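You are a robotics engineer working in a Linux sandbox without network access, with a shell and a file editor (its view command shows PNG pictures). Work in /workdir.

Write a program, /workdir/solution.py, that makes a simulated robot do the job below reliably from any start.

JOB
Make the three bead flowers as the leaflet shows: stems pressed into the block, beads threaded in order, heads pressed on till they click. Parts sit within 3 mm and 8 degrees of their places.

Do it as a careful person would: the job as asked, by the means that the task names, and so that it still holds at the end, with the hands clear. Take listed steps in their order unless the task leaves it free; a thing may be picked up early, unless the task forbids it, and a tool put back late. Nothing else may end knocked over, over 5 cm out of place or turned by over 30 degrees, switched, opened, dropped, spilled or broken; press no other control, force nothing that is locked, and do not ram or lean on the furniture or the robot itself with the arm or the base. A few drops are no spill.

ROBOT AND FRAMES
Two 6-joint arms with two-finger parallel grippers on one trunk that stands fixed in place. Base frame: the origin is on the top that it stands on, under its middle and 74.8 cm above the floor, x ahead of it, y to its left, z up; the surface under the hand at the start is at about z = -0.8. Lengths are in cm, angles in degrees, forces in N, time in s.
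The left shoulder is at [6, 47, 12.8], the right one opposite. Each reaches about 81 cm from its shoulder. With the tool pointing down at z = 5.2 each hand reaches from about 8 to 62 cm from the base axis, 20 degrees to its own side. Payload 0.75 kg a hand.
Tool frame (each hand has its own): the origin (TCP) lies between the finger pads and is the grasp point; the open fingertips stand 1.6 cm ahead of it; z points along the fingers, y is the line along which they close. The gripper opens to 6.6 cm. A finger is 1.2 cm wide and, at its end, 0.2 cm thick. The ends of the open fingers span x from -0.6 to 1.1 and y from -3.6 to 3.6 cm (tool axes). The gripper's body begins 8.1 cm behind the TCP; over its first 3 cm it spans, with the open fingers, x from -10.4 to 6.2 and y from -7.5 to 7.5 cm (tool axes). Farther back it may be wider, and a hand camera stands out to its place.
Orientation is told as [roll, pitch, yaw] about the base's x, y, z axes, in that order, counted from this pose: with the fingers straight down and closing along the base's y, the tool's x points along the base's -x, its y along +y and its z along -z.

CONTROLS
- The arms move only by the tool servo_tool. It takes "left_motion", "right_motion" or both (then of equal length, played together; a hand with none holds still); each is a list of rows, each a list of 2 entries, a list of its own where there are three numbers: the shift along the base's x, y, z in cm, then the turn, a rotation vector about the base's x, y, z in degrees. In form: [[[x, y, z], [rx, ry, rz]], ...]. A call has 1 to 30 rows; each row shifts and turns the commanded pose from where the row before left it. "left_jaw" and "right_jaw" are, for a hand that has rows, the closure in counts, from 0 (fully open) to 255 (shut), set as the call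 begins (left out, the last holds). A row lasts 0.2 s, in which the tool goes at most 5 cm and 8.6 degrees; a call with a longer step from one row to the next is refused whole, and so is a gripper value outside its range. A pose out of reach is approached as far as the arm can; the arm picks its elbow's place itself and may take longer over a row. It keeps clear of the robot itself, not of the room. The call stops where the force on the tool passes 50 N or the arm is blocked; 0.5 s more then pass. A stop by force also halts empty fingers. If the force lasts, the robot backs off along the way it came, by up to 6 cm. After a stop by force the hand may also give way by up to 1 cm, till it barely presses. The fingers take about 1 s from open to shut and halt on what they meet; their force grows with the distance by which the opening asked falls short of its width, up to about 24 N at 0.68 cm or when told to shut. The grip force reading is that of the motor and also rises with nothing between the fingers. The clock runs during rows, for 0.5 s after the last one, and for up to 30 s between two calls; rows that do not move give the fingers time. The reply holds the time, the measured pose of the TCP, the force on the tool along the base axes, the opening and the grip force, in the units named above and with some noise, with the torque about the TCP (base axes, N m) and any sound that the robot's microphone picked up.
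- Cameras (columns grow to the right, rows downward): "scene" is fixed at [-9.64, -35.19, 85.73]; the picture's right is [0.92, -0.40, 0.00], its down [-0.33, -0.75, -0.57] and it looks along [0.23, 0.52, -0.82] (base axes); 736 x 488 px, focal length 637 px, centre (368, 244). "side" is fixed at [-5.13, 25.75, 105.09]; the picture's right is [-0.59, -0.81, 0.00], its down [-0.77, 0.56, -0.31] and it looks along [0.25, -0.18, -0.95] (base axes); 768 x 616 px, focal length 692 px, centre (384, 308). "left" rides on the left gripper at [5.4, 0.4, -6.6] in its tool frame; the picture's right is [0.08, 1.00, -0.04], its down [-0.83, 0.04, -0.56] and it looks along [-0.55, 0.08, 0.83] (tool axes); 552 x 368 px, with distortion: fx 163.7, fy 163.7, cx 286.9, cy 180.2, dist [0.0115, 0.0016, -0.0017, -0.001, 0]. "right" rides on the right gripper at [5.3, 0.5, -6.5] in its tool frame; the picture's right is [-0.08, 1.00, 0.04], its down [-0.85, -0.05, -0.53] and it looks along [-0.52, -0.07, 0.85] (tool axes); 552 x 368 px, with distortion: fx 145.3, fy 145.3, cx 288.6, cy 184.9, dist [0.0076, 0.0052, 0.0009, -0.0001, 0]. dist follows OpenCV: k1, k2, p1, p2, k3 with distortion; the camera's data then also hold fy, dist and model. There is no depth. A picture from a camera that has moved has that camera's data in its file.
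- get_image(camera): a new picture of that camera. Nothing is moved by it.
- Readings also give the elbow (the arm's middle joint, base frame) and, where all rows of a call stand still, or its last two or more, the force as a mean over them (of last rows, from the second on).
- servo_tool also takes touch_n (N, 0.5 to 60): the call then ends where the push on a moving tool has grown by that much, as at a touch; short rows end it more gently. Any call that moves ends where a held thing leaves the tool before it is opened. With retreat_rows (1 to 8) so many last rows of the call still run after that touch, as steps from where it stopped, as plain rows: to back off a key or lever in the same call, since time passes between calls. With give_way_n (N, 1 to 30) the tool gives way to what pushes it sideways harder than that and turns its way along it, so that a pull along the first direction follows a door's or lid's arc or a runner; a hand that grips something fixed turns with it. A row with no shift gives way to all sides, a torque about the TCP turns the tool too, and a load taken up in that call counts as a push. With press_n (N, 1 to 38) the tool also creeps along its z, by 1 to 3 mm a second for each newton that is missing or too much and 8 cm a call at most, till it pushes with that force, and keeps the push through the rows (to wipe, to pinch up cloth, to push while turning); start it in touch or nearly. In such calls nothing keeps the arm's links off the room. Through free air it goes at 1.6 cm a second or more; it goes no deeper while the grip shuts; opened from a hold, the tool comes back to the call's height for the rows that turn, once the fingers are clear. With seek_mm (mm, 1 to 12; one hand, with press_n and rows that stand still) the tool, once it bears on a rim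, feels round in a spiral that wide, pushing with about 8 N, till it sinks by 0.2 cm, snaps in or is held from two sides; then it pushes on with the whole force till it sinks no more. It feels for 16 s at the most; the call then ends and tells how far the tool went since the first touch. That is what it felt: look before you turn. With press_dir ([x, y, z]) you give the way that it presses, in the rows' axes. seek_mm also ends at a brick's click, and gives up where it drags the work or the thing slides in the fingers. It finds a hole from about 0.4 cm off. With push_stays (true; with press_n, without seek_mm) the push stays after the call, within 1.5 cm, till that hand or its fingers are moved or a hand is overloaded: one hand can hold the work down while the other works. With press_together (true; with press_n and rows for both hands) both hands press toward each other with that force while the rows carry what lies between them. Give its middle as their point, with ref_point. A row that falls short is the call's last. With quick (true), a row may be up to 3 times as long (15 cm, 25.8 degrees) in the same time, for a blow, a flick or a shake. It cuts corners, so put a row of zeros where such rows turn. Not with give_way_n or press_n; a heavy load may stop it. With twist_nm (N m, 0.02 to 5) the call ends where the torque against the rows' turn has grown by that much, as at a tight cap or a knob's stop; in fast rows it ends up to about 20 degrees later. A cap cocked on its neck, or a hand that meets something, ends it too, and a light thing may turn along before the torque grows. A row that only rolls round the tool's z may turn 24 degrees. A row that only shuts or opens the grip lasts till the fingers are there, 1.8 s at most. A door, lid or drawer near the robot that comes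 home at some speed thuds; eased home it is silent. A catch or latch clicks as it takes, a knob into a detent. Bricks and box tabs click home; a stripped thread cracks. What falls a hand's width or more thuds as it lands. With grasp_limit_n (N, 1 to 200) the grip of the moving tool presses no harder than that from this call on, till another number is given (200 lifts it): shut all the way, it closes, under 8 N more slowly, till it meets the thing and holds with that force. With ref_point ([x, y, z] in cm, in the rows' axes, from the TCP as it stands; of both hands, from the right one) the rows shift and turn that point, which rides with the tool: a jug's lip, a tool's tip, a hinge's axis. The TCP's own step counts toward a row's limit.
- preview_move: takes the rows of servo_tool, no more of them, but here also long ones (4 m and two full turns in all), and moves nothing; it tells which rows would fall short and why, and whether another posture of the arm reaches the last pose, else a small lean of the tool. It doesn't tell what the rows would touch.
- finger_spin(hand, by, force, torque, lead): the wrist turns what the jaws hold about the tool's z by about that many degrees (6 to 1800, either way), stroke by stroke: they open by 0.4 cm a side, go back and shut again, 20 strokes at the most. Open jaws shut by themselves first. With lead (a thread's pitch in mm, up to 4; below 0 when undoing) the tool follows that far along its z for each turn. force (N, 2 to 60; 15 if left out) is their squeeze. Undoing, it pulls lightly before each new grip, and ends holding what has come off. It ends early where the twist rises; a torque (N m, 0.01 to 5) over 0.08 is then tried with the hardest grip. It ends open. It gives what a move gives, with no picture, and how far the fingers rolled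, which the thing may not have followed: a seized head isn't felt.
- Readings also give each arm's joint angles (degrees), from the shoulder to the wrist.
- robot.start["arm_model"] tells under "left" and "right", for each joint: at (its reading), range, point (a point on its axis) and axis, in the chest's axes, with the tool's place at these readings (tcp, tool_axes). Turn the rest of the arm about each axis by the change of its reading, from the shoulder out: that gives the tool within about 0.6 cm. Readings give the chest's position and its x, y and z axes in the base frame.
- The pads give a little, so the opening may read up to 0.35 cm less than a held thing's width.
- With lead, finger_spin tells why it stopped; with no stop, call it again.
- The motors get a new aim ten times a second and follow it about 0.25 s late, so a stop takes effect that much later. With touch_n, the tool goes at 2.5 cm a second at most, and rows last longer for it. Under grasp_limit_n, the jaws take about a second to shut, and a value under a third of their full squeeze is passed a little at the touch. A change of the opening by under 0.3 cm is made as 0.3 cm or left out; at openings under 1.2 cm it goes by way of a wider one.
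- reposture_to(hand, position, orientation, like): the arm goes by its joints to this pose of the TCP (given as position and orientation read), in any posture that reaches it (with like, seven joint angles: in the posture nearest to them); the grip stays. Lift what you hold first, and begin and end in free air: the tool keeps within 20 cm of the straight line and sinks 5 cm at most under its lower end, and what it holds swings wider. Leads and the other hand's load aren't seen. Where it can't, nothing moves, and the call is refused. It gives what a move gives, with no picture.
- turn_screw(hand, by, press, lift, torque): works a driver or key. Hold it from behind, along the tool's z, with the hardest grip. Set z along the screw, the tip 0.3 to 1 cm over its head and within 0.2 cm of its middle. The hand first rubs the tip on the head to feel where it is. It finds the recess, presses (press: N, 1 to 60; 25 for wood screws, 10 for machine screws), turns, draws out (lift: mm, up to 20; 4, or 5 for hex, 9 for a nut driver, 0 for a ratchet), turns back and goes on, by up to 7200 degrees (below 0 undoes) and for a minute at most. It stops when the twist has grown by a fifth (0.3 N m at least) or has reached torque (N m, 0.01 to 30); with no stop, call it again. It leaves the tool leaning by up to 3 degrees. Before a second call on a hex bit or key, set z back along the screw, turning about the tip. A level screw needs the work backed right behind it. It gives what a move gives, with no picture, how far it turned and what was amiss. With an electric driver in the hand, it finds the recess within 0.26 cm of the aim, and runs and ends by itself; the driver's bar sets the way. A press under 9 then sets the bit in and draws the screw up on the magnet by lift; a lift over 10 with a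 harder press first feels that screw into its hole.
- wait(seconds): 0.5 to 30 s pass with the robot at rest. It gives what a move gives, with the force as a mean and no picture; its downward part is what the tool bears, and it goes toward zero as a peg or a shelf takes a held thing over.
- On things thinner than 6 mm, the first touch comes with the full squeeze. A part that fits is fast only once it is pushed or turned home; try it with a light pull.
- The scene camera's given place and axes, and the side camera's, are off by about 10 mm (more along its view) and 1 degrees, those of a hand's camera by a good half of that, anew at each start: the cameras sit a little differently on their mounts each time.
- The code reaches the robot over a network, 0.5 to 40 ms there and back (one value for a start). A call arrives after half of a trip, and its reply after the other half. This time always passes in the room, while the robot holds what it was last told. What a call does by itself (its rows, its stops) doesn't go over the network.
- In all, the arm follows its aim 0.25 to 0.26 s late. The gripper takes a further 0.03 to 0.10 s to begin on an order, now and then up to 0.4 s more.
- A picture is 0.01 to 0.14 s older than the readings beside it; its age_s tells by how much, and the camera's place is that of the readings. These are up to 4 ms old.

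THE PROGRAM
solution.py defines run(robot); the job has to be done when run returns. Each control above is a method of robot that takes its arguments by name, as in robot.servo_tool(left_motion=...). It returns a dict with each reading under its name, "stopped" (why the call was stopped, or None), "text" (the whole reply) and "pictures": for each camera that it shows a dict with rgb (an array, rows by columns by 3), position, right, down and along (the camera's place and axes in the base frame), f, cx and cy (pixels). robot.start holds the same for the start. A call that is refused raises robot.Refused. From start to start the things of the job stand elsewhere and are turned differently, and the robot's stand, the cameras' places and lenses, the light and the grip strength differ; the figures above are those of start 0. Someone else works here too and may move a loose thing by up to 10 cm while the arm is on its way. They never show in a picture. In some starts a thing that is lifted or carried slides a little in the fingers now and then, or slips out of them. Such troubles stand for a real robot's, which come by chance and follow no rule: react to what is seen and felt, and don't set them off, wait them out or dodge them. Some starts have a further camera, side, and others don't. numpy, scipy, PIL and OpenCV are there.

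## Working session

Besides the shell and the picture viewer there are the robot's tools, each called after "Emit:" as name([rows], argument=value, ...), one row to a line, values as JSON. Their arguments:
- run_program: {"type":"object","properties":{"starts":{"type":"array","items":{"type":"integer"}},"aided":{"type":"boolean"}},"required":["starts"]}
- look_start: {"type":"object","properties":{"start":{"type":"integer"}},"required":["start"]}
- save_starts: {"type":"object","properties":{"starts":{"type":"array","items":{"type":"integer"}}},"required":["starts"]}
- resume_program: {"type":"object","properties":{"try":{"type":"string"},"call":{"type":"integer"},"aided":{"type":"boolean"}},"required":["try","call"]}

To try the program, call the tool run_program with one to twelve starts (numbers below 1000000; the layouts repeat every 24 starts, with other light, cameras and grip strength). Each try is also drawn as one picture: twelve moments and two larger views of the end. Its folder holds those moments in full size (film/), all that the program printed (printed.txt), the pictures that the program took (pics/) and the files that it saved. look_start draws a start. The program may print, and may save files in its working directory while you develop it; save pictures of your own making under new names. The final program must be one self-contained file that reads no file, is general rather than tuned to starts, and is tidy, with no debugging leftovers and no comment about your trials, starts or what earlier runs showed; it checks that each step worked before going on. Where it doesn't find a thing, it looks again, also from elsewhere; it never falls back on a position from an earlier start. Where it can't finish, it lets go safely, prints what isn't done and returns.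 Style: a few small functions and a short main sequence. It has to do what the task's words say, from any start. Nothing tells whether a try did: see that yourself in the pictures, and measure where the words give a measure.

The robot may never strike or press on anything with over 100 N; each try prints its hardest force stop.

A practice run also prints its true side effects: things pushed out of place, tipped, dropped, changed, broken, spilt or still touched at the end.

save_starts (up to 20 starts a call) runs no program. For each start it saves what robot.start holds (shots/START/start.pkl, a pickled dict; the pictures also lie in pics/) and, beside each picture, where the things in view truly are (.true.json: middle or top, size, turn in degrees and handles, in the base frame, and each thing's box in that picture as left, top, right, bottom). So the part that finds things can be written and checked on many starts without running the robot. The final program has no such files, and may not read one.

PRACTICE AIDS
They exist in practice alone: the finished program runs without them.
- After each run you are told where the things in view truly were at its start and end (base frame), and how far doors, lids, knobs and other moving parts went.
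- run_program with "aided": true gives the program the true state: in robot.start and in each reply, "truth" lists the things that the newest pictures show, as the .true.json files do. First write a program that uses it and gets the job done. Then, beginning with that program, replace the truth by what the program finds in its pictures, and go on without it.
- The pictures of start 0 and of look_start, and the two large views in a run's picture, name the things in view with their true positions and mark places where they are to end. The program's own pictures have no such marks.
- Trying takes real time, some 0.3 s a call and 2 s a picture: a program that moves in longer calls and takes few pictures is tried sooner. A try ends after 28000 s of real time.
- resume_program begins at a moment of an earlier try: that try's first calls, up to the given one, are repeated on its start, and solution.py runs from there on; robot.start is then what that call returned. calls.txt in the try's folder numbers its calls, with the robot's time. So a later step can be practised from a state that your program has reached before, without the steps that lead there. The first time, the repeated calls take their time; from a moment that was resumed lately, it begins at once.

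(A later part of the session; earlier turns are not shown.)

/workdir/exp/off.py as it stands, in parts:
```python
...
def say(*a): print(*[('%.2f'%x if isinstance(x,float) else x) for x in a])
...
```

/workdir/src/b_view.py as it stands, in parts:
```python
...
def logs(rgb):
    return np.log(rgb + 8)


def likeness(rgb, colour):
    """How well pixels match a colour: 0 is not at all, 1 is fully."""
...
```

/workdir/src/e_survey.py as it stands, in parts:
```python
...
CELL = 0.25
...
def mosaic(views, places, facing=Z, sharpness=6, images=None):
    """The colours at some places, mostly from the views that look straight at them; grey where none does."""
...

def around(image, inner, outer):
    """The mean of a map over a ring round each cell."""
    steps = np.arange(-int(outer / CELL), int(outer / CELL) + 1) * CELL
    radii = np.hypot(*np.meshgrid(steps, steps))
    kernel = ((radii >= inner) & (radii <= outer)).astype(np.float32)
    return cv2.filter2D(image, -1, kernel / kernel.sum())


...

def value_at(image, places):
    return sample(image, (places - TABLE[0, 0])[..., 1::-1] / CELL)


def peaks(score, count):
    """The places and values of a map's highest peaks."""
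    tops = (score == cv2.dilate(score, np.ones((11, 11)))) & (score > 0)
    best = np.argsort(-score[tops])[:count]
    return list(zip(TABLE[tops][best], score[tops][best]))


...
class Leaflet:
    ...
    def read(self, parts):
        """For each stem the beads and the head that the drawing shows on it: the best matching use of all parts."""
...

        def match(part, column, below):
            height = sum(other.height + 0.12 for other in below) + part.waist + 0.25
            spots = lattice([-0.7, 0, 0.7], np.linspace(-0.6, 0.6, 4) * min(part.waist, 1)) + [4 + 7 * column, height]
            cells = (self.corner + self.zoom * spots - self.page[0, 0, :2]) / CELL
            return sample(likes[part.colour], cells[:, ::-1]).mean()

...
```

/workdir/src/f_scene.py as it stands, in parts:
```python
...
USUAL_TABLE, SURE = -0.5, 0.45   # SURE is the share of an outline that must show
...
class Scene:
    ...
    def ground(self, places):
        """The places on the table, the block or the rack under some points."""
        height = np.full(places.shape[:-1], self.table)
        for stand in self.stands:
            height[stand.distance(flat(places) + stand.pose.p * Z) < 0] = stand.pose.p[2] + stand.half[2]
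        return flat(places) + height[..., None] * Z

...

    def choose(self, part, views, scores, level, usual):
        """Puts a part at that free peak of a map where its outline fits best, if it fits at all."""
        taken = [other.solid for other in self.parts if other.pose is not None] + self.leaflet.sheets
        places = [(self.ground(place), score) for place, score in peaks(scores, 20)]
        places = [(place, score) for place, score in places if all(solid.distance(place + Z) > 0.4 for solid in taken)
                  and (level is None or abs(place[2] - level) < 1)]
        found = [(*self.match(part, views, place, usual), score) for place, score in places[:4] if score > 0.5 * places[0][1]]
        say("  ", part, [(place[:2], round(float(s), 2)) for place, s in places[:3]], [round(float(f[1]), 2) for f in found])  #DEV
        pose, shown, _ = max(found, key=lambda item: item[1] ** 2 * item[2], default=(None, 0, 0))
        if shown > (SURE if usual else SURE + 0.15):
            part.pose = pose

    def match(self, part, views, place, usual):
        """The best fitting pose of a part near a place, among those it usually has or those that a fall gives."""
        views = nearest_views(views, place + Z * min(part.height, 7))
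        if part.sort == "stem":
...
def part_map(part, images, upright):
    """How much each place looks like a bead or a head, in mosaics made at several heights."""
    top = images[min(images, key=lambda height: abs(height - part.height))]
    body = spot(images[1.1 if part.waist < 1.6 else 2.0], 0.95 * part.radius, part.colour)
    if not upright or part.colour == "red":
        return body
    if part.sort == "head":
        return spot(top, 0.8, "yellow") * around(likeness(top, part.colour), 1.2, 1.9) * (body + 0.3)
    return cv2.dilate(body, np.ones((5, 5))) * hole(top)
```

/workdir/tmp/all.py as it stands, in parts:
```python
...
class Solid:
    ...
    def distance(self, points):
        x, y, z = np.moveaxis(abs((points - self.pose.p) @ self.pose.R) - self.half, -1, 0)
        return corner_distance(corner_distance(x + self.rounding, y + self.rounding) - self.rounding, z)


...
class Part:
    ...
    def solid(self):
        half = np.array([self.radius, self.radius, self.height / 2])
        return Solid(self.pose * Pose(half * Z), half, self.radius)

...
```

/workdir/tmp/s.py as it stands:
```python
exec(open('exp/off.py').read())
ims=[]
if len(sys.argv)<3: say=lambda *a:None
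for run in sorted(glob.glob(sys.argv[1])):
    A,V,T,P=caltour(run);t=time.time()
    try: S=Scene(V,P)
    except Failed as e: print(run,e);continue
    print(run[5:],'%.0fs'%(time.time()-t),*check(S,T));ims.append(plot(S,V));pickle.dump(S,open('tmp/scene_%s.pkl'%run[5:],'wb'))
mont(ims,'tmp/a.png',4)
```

```bash
cd /workdir && sed 's/array//g; s/ \+/ /g' tmp/s.txt | awk '/shift/{n++;delete seen} {k=$1" "$2; seen[k]++; if ((k=="white bead"&&seen[k]==1)||(k=="orange bead"&&seen[k]==2)||(k=="yellow bead"&&seen[k]==1)||(k=="red head"&&n==1&&seen[k]==1)) print n,$0}' | sort -k2,3 -s | cut -c1-150
```

```text
1  orange bead [(([26.25, 0. ]), 0.72), (([ 20.25, -24.5 ]), 0.64), (([ 35.25, -24. ]), 0.44)] [0.76, 0.21, 0.18, 0.3]
2  orange bead [(([ 25.25, -26.5 ]), 0.77), (([21.25, 26.5 ]), 0.6), (([ 14.25, -32. ]), 0.52)] [0.19, 0.9, 0.22, 0.24]
3  orange bead [(([16., 26.]), 0.65), (([18.25, 4. ]), 0.58), (([17. , 57.75]), 0.56)] [0.21, 0.9, 0.14, 0.12]
4  orange bead [(([26. , 47.5]), 0.99), (([ 28.25, -23.25]), 0.87), (([ 18.5, -21.5]), 0.65)] [0.89, 0.14, 0.2, 0.14]
5  orange bead [(([20.25, 34. ]), 0.7), (([ 34. , -17.75]), 0.68), (([19.25, 35.75]), 0.64)] [0.17, 0.33, 0.92, 0.31]
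6  orange bead [(([ 21.25, -22.25]), 0.9), (([ 20.75, -31.5 ]), 0.83), (([ 12.5, -19. ]), 0.65)] [0.17, 0.11, 0.16, 0.36]
7  orange bead [(([50.5 , 45.75]), 0.93), (([ 27.5 , -27.75]), 0.79), (([ 17.75, -26. ]), 0.68)] [0.92, 0.17, 0.23, 0.17]
8  orange bead [(([ 34.25, -11.25]), 0.72), (([26.5 , 12.75]), 0.51), (([ 14.25, -22. ]), 0.47)] [0.92, 0.18, 0.25, 0.09]
9  orange bead [(([ 35.75, -17. ]), 0.81), (([25.75, 40.5 ]), 0.75), (([26.75, 38.75]), 0.56)] [0.25, 0.92, 0.18, 0.28]
10  orange bead [(([ 26.25, -24.5 ]), 0.82), (([ 24.5, -13. ]), 0.68), (([ 17.25, -24. ]), 0.56)] [0.25, 0.8, 0.2, 0.2]
11  orange bead [(([ 32.25, -18.75]), 0.73), (([ 20.5 , -23.75]), 0.69), (([ 35.25, -29. ]), 0.6)] [0.24, 0.19, 0.14, 0.27]
1  red head [(([55.5 , 43.75]), 0.78), (([ 34.25, -22.25]), 0.54), (([ 32.75, -30.75]), 0.45)] [0.36, 0.1, 0.12, 0.07]
1  white bead [(([-1.75, 1.75]), 0.41), (([-7.5, 68. ]), 0.4), (([-3.5 , 63.75]), 0.37)] [0.32, 0.2, 0.06, 0.13]
2  white bead [(([11.75, 11.25]), 0.63), (([ 0.75, -1.25]), 0.43), (([-7. , 63.5]), 0.4)] [0.87, 0.28, 0.13, 0.05]
3  white bead [(([18.5, 21. ]), 0.37), (([-7.5, -2.5]), 0.34), (([55.25, 50. ]), 0.34)] [0.13, 0.34, 0.34, 0.09]
4  white bead [(([57.25, 48.5 ]), 0.52), (([-2. , 58.25]), 0.42), (([-7. , 62.25]), 0.42)] [0.71, 0.22, 0.06, 0.09]
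5  white bead [(([-8. , 60.25]), 0.55), (([-5. , 5.5]), 0.39), (([-8. , 5.5]), 0.38)] [0.22, 0.12, 0.06, 0.26]
6  white bead [(([ 12.5, -17. ]), 0.38), (([ 17., -31.]), 0.37), (([ 17.75, -29.25]), 0.3)] [0.32, 0.3, 0.22, 0.33]
7  white bead [(([ 0.5, -1. ]), 0.43), (([0.5, 3. ]), 0.43), (([ 2. , -30.5]), 0.4)] [0.27, 0.1, 0.21, 0.31]
8  white bead [(([ 0.5, -1.5]), 0.43), (([ 73.75, -20.25]), 0.39), (([0. , 3.5]), 0.38)] [0.28, 0.04, 0.18, 0.23]
9  white bead [(([0.25, 4. ]), 0.42), (([-8. , 21.5]), 0.41), (([1.25, 1.5 ]), 0.38)] [0.18, 0.12, 0.17, 0.33]
10  white bead [(([-8. , 61.25]), 0.53), (([ 0.5 , -1.75]), 0.4), (([-6.75, 5.5 ]), 0.39)] [0.2, 0.4, 0.08, 0.16]
11  white bead [(([14.75, 23.25]), 0.44), (([-6.75, 5.75]), 0.37), (([-7. , 56.75]), 0.37)] [0.9, 0.13, 0.3, 0.13]
1  yellow bead [(([ 28.5 , -15.75]), 0.84), (([ 22.25, -24.25]), 0.36), (([ 20.25, -22.5 ]), 0.34)] [0.85]
2  yellow bead [(([ 14.75, -31.25]), 0.98), (([ 9.5 , -25.75]), 0.81), (([16.5 , 21.25]), 0.79)] [0.29, 0.29, 0.82, 0.35]
3  yellow bead [(([10.75, -5.5 ]), 0.83), (([ 27. , -15.5]), 0.36), (([ 28.75, -17.5 ]), 0.33)] [0.78]
4  yellow bead [(([26.25, -9.5 ]), 1.07), (([ 19.75, -20. ]), 0.9), (([ 20. , -22.5]), 0.74)] [0.77, 0.38, 0.31, 0.31]
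5  yellow bead [(([ 9.75, 32. ]), 1.05), (([ 20.25, -19.75]), 0.6), (([ 21.25, -29. ]), 0.5)] [0.82, 0.23]
6  yellow bead [(([10.75, 34.75]), 1.06), (([ 13.5 , -16.75]), 0.96), (([ 13.5 , -19.25]), 0.87)] [0.86, 0.37, 0.37, 0.32]
7  yellow bead [(([ 29., -17.]), 1.05), (([ 19.25, -24.25]), 0.72), (([ 19.75, -27. ]), 0.7)] [0.81, 0.29, 0.24]
8  yellow bead [(([26.25, 11.75]), 0.85), (([ 15.75, -31. ]), 0.54), (([ 14.5 , -21.75]), 0.41)] [0.83, 0.25]
9  yellow bead [(([44. , 37.5]), 1.01), (([ 19.75, -21. ]), 0.72), (([ 16.75, -20.75]), 0.56)] [0.91, 0.25, 0.34]
10  yellow bead [(([ 8.25, -7.75]), 0.95), (([ 27., -22.]), 0.82), (([ 18. , -21.5]), 0.8)] [0.68, 0.19, 0.24, 0.22]
11  yellow bead [(([ 20.5 , -22.25]), 0.74), (([ 15.75, -12.75]), 0.73), (([ 23.5 , -22.75]), 0.51)] [0.26, 0.77, 0.3, 0.25]
  white bead [(([ 1.5, -1.5]), 0.49), (([1. , 3.75]), 0.46), (([-8. , 60.25]), 0.44)] [0.27, 0.09, 0.16, 0.38]
  orange bead [(([12.5, 32. ]), 0.91), (([14.75, 22.75]), 0.75), (([ 22. , -25.75]), 0.74)] [0.88, 0.19, 0.19, 0.3]
  yellow bead [(([14., 11.]), 1.04), (([ 10., -24.]), 0.9), (([ 12. , -31.25]), 0.81)] [0.81, 0.28, 0.27, 0.11]
```

```bash
cd /workdir && python3 - <<'E'
s=open('/workdir/src/e_survey.py').read()
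a=s.index('def around(');b=s.index('def value_at')
s=s[:a]+'''def annulus(inner, outer):
    steps = np.arange(-int(outer / CELL), int(outer / CELL) + 1) * CELL
    radii = np.hypot(*np.meshgrid(steps, steps))
    return ((radii >= inner) & (radii <= outer)).astype(np.uint8)


def around(image, inner, outer):
    """The mean of a map over a ring round each cell."""
    return cv2.filter2D(image, -1, annulus(inner, outer) / annulus(inner, outer).sum())


def spot(image, radius, colour):
    """By how much round spots of this radius and colour stand out in a mosaic."""
    like = likeness(image, colour)
    return np.maximum(around(like, 0, 0.8 * radius) - 0.8 * around(like, 1.3 * radius + 0.1, 1.3 * radius + 0.5), 0)


def hole(image):
    """By how much each cell of a mosaic is darker than all of a small ring round it."""
    light = around(logs(image).mean(2), 0, 0.3)
    return np.tanh(np.maximum(cv2.erode(light, annulus(0.55, 0.76)) - light, 0) / 0.2)


'''+s[b:]
open('/workdir/src/e_survey.py','w').write(s)
s=open('/workdir/src/f_scene.py').read()
a=s.index('    def choose(');b=s.index('    def match(')
s=s[:a]+'''    def choose(self, part, views, scores, level, usual):
        """Tries a part's outline on the free peaks of a map, and puts the part where it fits."""
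        taken = [other.solid for other in self.parts if other.pose is not None] + self.leaflet.sheets
        best = SURE if usual else SURE + 0.15
        for n, (place, _) in enumerate(peaks(scores, 20 if usual else 5)):
            place = self.ground(place)
            if all(solid.distance(place + Z) > 0.4 for solid in taken) and (level is None or abs(place[2] - level) < 1):
                pose, shown = self.match(part, views, place, usual)
                say("  ", part, n, place[:2], float(_), float(shown))  #DEV
                if shown > best:
                    part.pose, best = pose, shown
                if shown > 0.66:
                    return

'''+s[b:]
a=s.index('    if part.sort == "head":\n        return spot(top')
s=s[:a]+'''    if part.sort == "head":
        return spot(top, 0.8, "yellow") * around(likeness(top, part.colour), 1.2, 1.9)
    if part.colour == "white":
        return hole(top) * around(likeness(top, "white") * top.mean(2) / 255, 0.5, 1.0)
    return cv2.dilate(body, np.ones((5, 5))) * hole(top) + 0.2 * body
'''
open('/workdir/src/f_scene.py','w').write(s)
E
export OMP_NUM_THREADS=1 OPENBLAS_NUM_THREADS=1; python3 tmp/s.py 'runs/022*' v > tmp/s.txt; grep shift tmp/s.txt; grep -v -E 'shift|wall' tmp/s.txt | awk '$NF<0.72'
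```

```text
022_start72 12s shift [0.48 0.04 0.07] table 0.15 scale 0.999 [] missing []
022_start73 21s shift [0.52 0.07 0.14] table 0.10 scale 1.003 [] missing ['red head']
022_start74 9s shift [-0.09 -0.13 -0.29] table -0.21 scale 1.003 [] missing []
022_start75 9s shift [-0.52  0.19 -0.07] table -0.07 scale 1.003 [] missing []
022_start76 10s shift [-0.27 -0.37 -0.09] table -0.15 scale 1.000 [('yellow bead', array([-0.49,  0.32,  0.  ]))] missing []
022_start77 11s shift [-0.58  0.   -0.01] table 0.02 scale 0.997 [] missing []
022_start78 10s shift [-0.11  0.18 -0.17] table -0.13 scale 1.001 [('white bead', array([37.93, 34.86,  0.09]))] missing []
022_start79 11s shift [-0.19 -0.16 -0.12] table -0.06 scale 0.998 [] missing []
022_start80 10s shift [-0.7   0.36 -0.21] table -0.21 scale 1.001 [('pink bead', array([-0.5 ,  0.31, -0.23])), ('yellow stem', array([-0.46,  0.41, -0.01])), ('green stem', array([-0.48,  0.52, -0.02]))] missing []
022_start81 10s shift [-0.03 -0.07  0.01] table 0.10 scale 0.999 [] missing []
022_start82 23s shift [-0.52 -0.25 -0.18] table -0.10 scale 1.001 [] missing []
022_start83 9s shift [ 0.15 -0.22 -0.33] table -0.21 scale 0.999 [] missing []
   purple bead 0 [ 1.5  -9.75] 1.25 0.54
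   purple bead 0 [ 1.5  -9.75] 1.25 0.54
   purple bead 2 [52.25  3.  ] 0.21 0.09
   purple bead 3 [55.5  -2.25] 0.18 0.20
   purple bead 4 [56.25  2.5 ] 0.18 0.01
   purple bead 5 [ 26.25 -23.25] 0.03 0.08
   purple bead 6 [ 21.75 -22.5 ] 0.03 0.06
   purple bead 7 [ 11.75 -19.25] 0.03 0.11
   purple bead 8 [ 37.   -26.25] 0.03 0.12
   purple bead 9 [ 27.75 -26.5 ] 0.02 0.19
   purple bead 10 [  7.75 -32.  ] 0.02 0.08
   purple bead 11 [ 1. -1.] 0.02 0.12
   purple bead 12 [ 19.   -29.75] 0.02 0.04
   purple bead 13 [ 16.25 -32.  ] 0.02 0.03
   purple bead 14 [ 16.   -26.75] 0.02 0.04
   purple bead 15 [ 27.25 -32.  ] 0.02 0.05
   purple bead 16 [-7.75 38.5 ] 0.02 0.05
   purple bead 17 [-0.25  1.75] 0.02 0.12
   purple bead 18 [-1.25 66.5 ] 0.01 0.01
   purple bead 19 [-1.25 -6.25] 0.01 0.14
   white bead 0 [ 17.  -12.5] 0.85 0.63
   white bead 1 [62.   31.25] 0.48 0.02
   white bead 2 [60.25 31.25] 0.47 0.00
   white bead 3 [60.5  27.75] 0.47 0.14
   white bead 4 [34.25 -9.5 ] 0.41 0.25
   white bead 5 [56.5 26.5] 0.39 0.05
   white bead 6 [59.75 24.25] 0.36 0.41
   white bead 7 [55.75 24.5 ] 0.30 0.11
   white bead 8 [58.25 26.25] 0.27 0.20
   white bead 9 [54.75 21.25] 0.26 0.34
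   white bead 10 [ 17.   -10.25] 0.26 0.13
   white bead 11 [2.25 0.5 ] 0.26 0.11
   white bead 12 [-7.75 61.75] 0.24 0.24
   white bead 13 [53.5  19.25] 0.23 0.27
   white bead 14 [59.5  20.75] 0.21 0.33
   white bead 15 [60.25 25.75] 0.20 0.32
   white bead 16 [57.75 23.25] 0.18 0.25
   white bead 19 [-5. -7.] 0.17 0.31
   red head 0 [55.5  43.75] 0.78 0.36
   red head 1 [57.75 47.  ] 0.55 0.08
   red head 2 [ 34. -22.] 0.37 0.10
   red head 3 [ 33. -30.] 0.32 0.11
   red head 4 [ 35.25 -19.75] 0.29 0.07
   red head 5 [41.   19.25] 0.20 0.06
   red head 6 [31.5  49.25] 0.19 0.03
   red head 10 [31.5 53. ] 0.17 0.04
   red head 15 [ 36.5  -25.75] 0.16 0.10
   red head 16 [39. 52.] 0.15 0.06
   red head 19 [ 36. -32.] 0.11 0.14
   red head 0 [55.5  43.75] 0.78 0.28
   red head 1 [57.75 47.  ] 0.55 0.06
   red head 2 [ 34. -22.] 0.37 0.09
   red head 3 [ 33. -30.] 0.32 0.07
   red head 4 [ 35.25 -19.75] 0.29 0.05
   red head 4 [34.   11.25] 0.19 0.13
   red head 6 [38.25 13.  ] 0.18 0.11
   red head 8 [38.25 10.25] 0.18 0.19
   red head 9 [37.    3.75] 0.17 0.09
   red head 10 [39.25 15.75] 0.17 0.09
   red head 11 [33.75 13.25] 0.17 0.09
   red head 12 [32.75  5.  ] 0.16 0.07
   red head 13 [34.25 18.5 ] 0.16 0.08
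   red head 14 [34.75 17.  ] 0.16 0.10
   red head 15 [36.5   5.75] 0.16 0.23
   red head 16 [35.75  0.75] 0.16 0.06
   red head 17 [31.5  1. ] 0.14 0.09
   red head 4 [34.   11.25] 0.19 0.03
   teal bead 0 [8.   0.25] 1.33 0.63
   teal bead 1 [54.75 -7.5 ] 0.16 0.00
   teal bead 2 [55.5 -3.5] 0.16 0.00
   teal bead 3 [53.5 -4. ] 0.14 0.01
   teal bead 4 [53.  23.5] 0.01 0.25
   teal bead 5 [53.25 25.25] 0.01 0.32
   teal bead 6 [55.75 26.5 ] 0.01 0.21
   teal bead 7 [56.25 22.25] 0.01 0.22
   teal bead 8 [52.5  19.75] 0.01 0.25
   teal bead 9 [55.5   5.75] 0.01 0.03
   teal bead 10 [56.75 24.75] 0.01 0.24
   teal bead 11 [57.5  26.25] 0.01 0.29
   teal bead 13 [57.   9.5] 0.01 0.02
   teal bead 14 [ 53.75 -12.  ] 0.01 0.04
   teal bead 15 [59.5 24.5] 0.01 0.22
   teal bead 16 [57.75 14.  ] 0.01 0.07
   teal bead 17 [59.   20.75] 0.01 0.00
   teal bead 18 [54.25  3.75] 0.01 0.05
   teal bead 19 [54.75  8.  ] 0.00 0.06
   green stem 0 [40.25 62.25] 0.61 0.69
   white bead 0 [23.25 41.  ] 0.90 0.59
   white bead 2 [53.5  42.75] 0.45 0.41
   white bead 5 [53.25 44.25] 0.37 0.51
   white bead 6 [-7.75 65.75] 0.36 0.41
   white bead 9 [52.75 39.  ] 0.32 0.41
   white bead 10 [57.25 51.  ] 0.32 0.28
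   white bead 12 [55.25 50.25] 0.25 0.33
   white bead 13 [-7.75 -2.5 ] 0.25 0.34
   white bead 14 [54.   45.75] 0.24 0.47
   white bead 15 [ 66.25 -25.  ] 0.24 0.30
   white bead 16 [57.75 44.75] 0.22 0.33
   white bead 17 [23.5  37.75] 0.22 0.06
   white bead 18 [52.75 49.  ] 0.21 0.12
   white bead 19 [0.75 0.25] 0.21 0.33
   white head 0 [26.25 -9.5 ] 0.71 0.33
   white bead 0 [57.25 48.5 ] 0.66 0.71
   green stem 0 [35.25 60.25] 0.55 0.69
   white head 0 [27.25 -3.25] 0.51 0.69
   purple bead 1 [  9.   -12.25] 1.02 0.62
   purple bead 2 [55.75 22.75] 0.22 0.01
   purple bead 3 [55.25 19.25] 0.16 0.13
   purple bead 4 [52.75 22.  ] 0.15 0.08
   purple bead 5 [ 8.5  15.75] 0.09 0.47
   purple bead 6 [ 33.25 -23.25] 0.04 0.10
   purple bead 7 [ 32.75 -21.5 ] 0.04 0.10
   purple bead 8 [ 41.5 -26.5] 0.04 0.21
   purple bead 9 [-8.   -4.25] 0.04 0.16
   purple bead 10 [ 21.5 -16. ] 0.03 0.11
   purple bead 11 [ 41.5 -23.5] 0.03 0.09
   purple bead 12 [ 50.5 -27.5] 0.03 0.15
   purple bead 13 [ 35.5 -12.5] 0.03 0.14
   purple bead 14 [ 32.5  -15.25] 0.03 0.13
   purple bead 15 [ 48.75 -15.  ] 0.03 0.11
   purple bead 16 [ 32.25 -28.  ] 0.03 0.10
   purple bead 17 [ 33.   -12.75] 0.03 0.12
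   purple bead 18 [ 47.75 -10.5 ] 0.03 0.17
   purple bead 19 [52.5 15. ] 0.03 0.15
   purple bead 1 [ 42.75 -12.75] 1.29 0.66
   white bead 0 [19.   -7.75] 0.87 0.46
   white bead 1 [-8.   61.75] 0.38 0.25
   white bead 2 [53.   13.25] 0.30 0.19
   white bead 3 [58.25 30.25] 0.30 0.24
   white bead 5 [19.  -5.5] 0.28 0.19
   white bead 6 [53.5 21. ] 0.25 0.31
   white bead 7 [57.  27.5] 0.22 0.54
   white bead 8 [55. 21.] 0.21 0.28
   white bead 9 [54. 23.] 0.21 0.41
   white bead 10 [20.5  -7.25] 0.21 0.18
   white bead 13 [55.5 23. ] 0.18 0.39
   white bead 14 [56.75 30.25] 0.18 0.17
   white bead 17 [-4.75 59.25] 0.15 0.26
   white bead 18 [-2.75 -4.  ] 0.13 0.36
   white bead 19 [55.25 28.25] 0.13 0.42
   white head 0 [ 29. -17.] 0.63 0.34
   white bead 0 [30. -8.] 0.83 0.60
   white bead 1 [54. 25.] 0.56 0.06
   white bead 2 [ 50.25 -20.75] 0.45 0.16
   white bead 3 [51.   18.75] 0.43 0.25
   white bead 4 [55.75 25.  ] 0.40 0.07
   white bead 5 [53.75 15.25] 0.40 0.47
   white bead 6 [54.5 20.5] 0.37 0.29
   white bead 7 [54.5 22. ] 0.36 0.18
   white bead 8 [49.75 14.75] 0.35 0.25
   white bead 11 [1.25 0.25] 0.30 0.16
   white bead 12 [29.5  -6.25] 0.29 0.16
   white bead 15 [54.25 17.5 ] 0.25 0.36
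   white bead 19 [51.25 20.75] 0.19 0.10
   green stem 0 [53.5  45.25] 0.35 0.65
   green stem 1 [24.75 39.5 ] 0.35 0.20
   green stem 2 [19.75 11.25] 0.34 0.15
   green stem 3 [25. 21.] 0.24 0.11
   green stem 4 [32. -2.] 0.21 0.10
   green stem 5 [26.5   7.75] 0.16 0.20
   green stem 6 [22.75  8.75] 0.13 0.04
   green stem 7 [25.5  4.5] 0.13 0.12
   green stem 8 [46.75  9.75] 0.13 0.00
   green stem 9 [46.25 17.  ] 0.12 0.03
   green stem 10 [50.25 16.5 ] 0.11 0.05
   green stem 11 [29.5  -4.25] 0.09 0.08
   green stem 12 [21.5  4. ] 0.09 0.01
   green stem 13 [58. 52.] 0.09 0.38
   green stem 14 [49.75 12.  ] 0.08 0.01
   green stem 15 [52. 23.] 0.07 0.02
   green stem 16 [48.  11.5] 0.07 0.01
   green stem 17 [16.   12.25] 0.07 0.03
   green stem 18 [32.    0.75] 0.07 0.01
   green stem 19 [51.25 14.25] 0.06 0.00
   white head 0 [43.5 37.5] 0.57 0.37
   purple bead 1 [ 8.25 10.75] 1.13 0.70
   red head 0 [50.25 40.5 ] 0.51 0.68
   white head 0 [ 8.75 -6.5 ] 0.75 0.27
   white head 1 [32.75  2.75] 0.45 0.59
   white head 2 [ 18.5 -19. ] 0.40 0.12
   white head 3 [ 15.5  -20.75] 0.35 0.14
   white head 5 [ 14.   -30.25] 0.27 0.12
   white head 6 [ 27.25 -19.5 ] 0.17 0.17
   white head 7 [ 61.25 -22.  ] 0.16 0.06
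   white head 8 [43.75 30.75] 0.14 0.25
   white head 9 [ 24.5  -21.75] 0.14 0.12
   white head 10 [ 24.5 -12. ] 0.14 0.10
   white head 11 [-2.   59.75] 0.13 0.22
   white head 12 [ 23.75 -31.5 ] 0.12 0.15
   white head 13 [51.5 15. ] 0.12 0.10
   white head 14 [15.   10.75] 0.12 0.18
   white head 15 [ 2.75 -6.25] 0.11 0.08
   white head 16 [-2.75 34.  ] 0.10 0.14
   white head 17 [44.25 -6.5 ] 0.10 0.19
   white head 18 [-8.    1.75] 0.10 0.16
   white head 19 [ 28.   -21.75] 0.10 0.33
   pink bead 1 [18.   32.75] 1.10 0.62
   pink bead 3 [13.  38.5] 0.05 0.29
   pink bead 4 [ 66. -26.] 0.05 0.11
   pink bead 5 [ 26.  -23.5] 0.05 0.30
   pink bead 6 [-5.  49.5] 0.05 0.05
   pink bead 7 [53.25  6.  ] 0.05 0.08
   pink bead 8 [-3.75 51.75] 0.04 0.06
   pink bead 9 [ 24.   -31.75] 0.04 0.16
   pink bead 10 [ 68.5 -28. ] 0.04 0.04
   pink bead 11 [ 0. 45.] 0.04 0.00
   pink bead 12 [ 68. -32.] 0.04 0.05
   pink bead 13 [0.5  2.25] 0.04 0.06
   pink bead 14 [-8. -2.] 0.04 0.09
   pink bead 15 [ 64.75 -29.5 ] 0.04 0.06
   pink bead 16 [-6.5 -7.5] 0.04 0.19
   pink bead 17 [73.75 53.5 ] 0.04 0.09
   pink bead 18 [32.75 71.75] 0.04 0.00
   pink bead 19 [-5.   59.25] 0.04 0.14
   yellow bead 0 [ 8.25 -7.75] 1.15 0.68
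   orange bead 1 [ 35.25 -29.  ] 0.44 0.15
```

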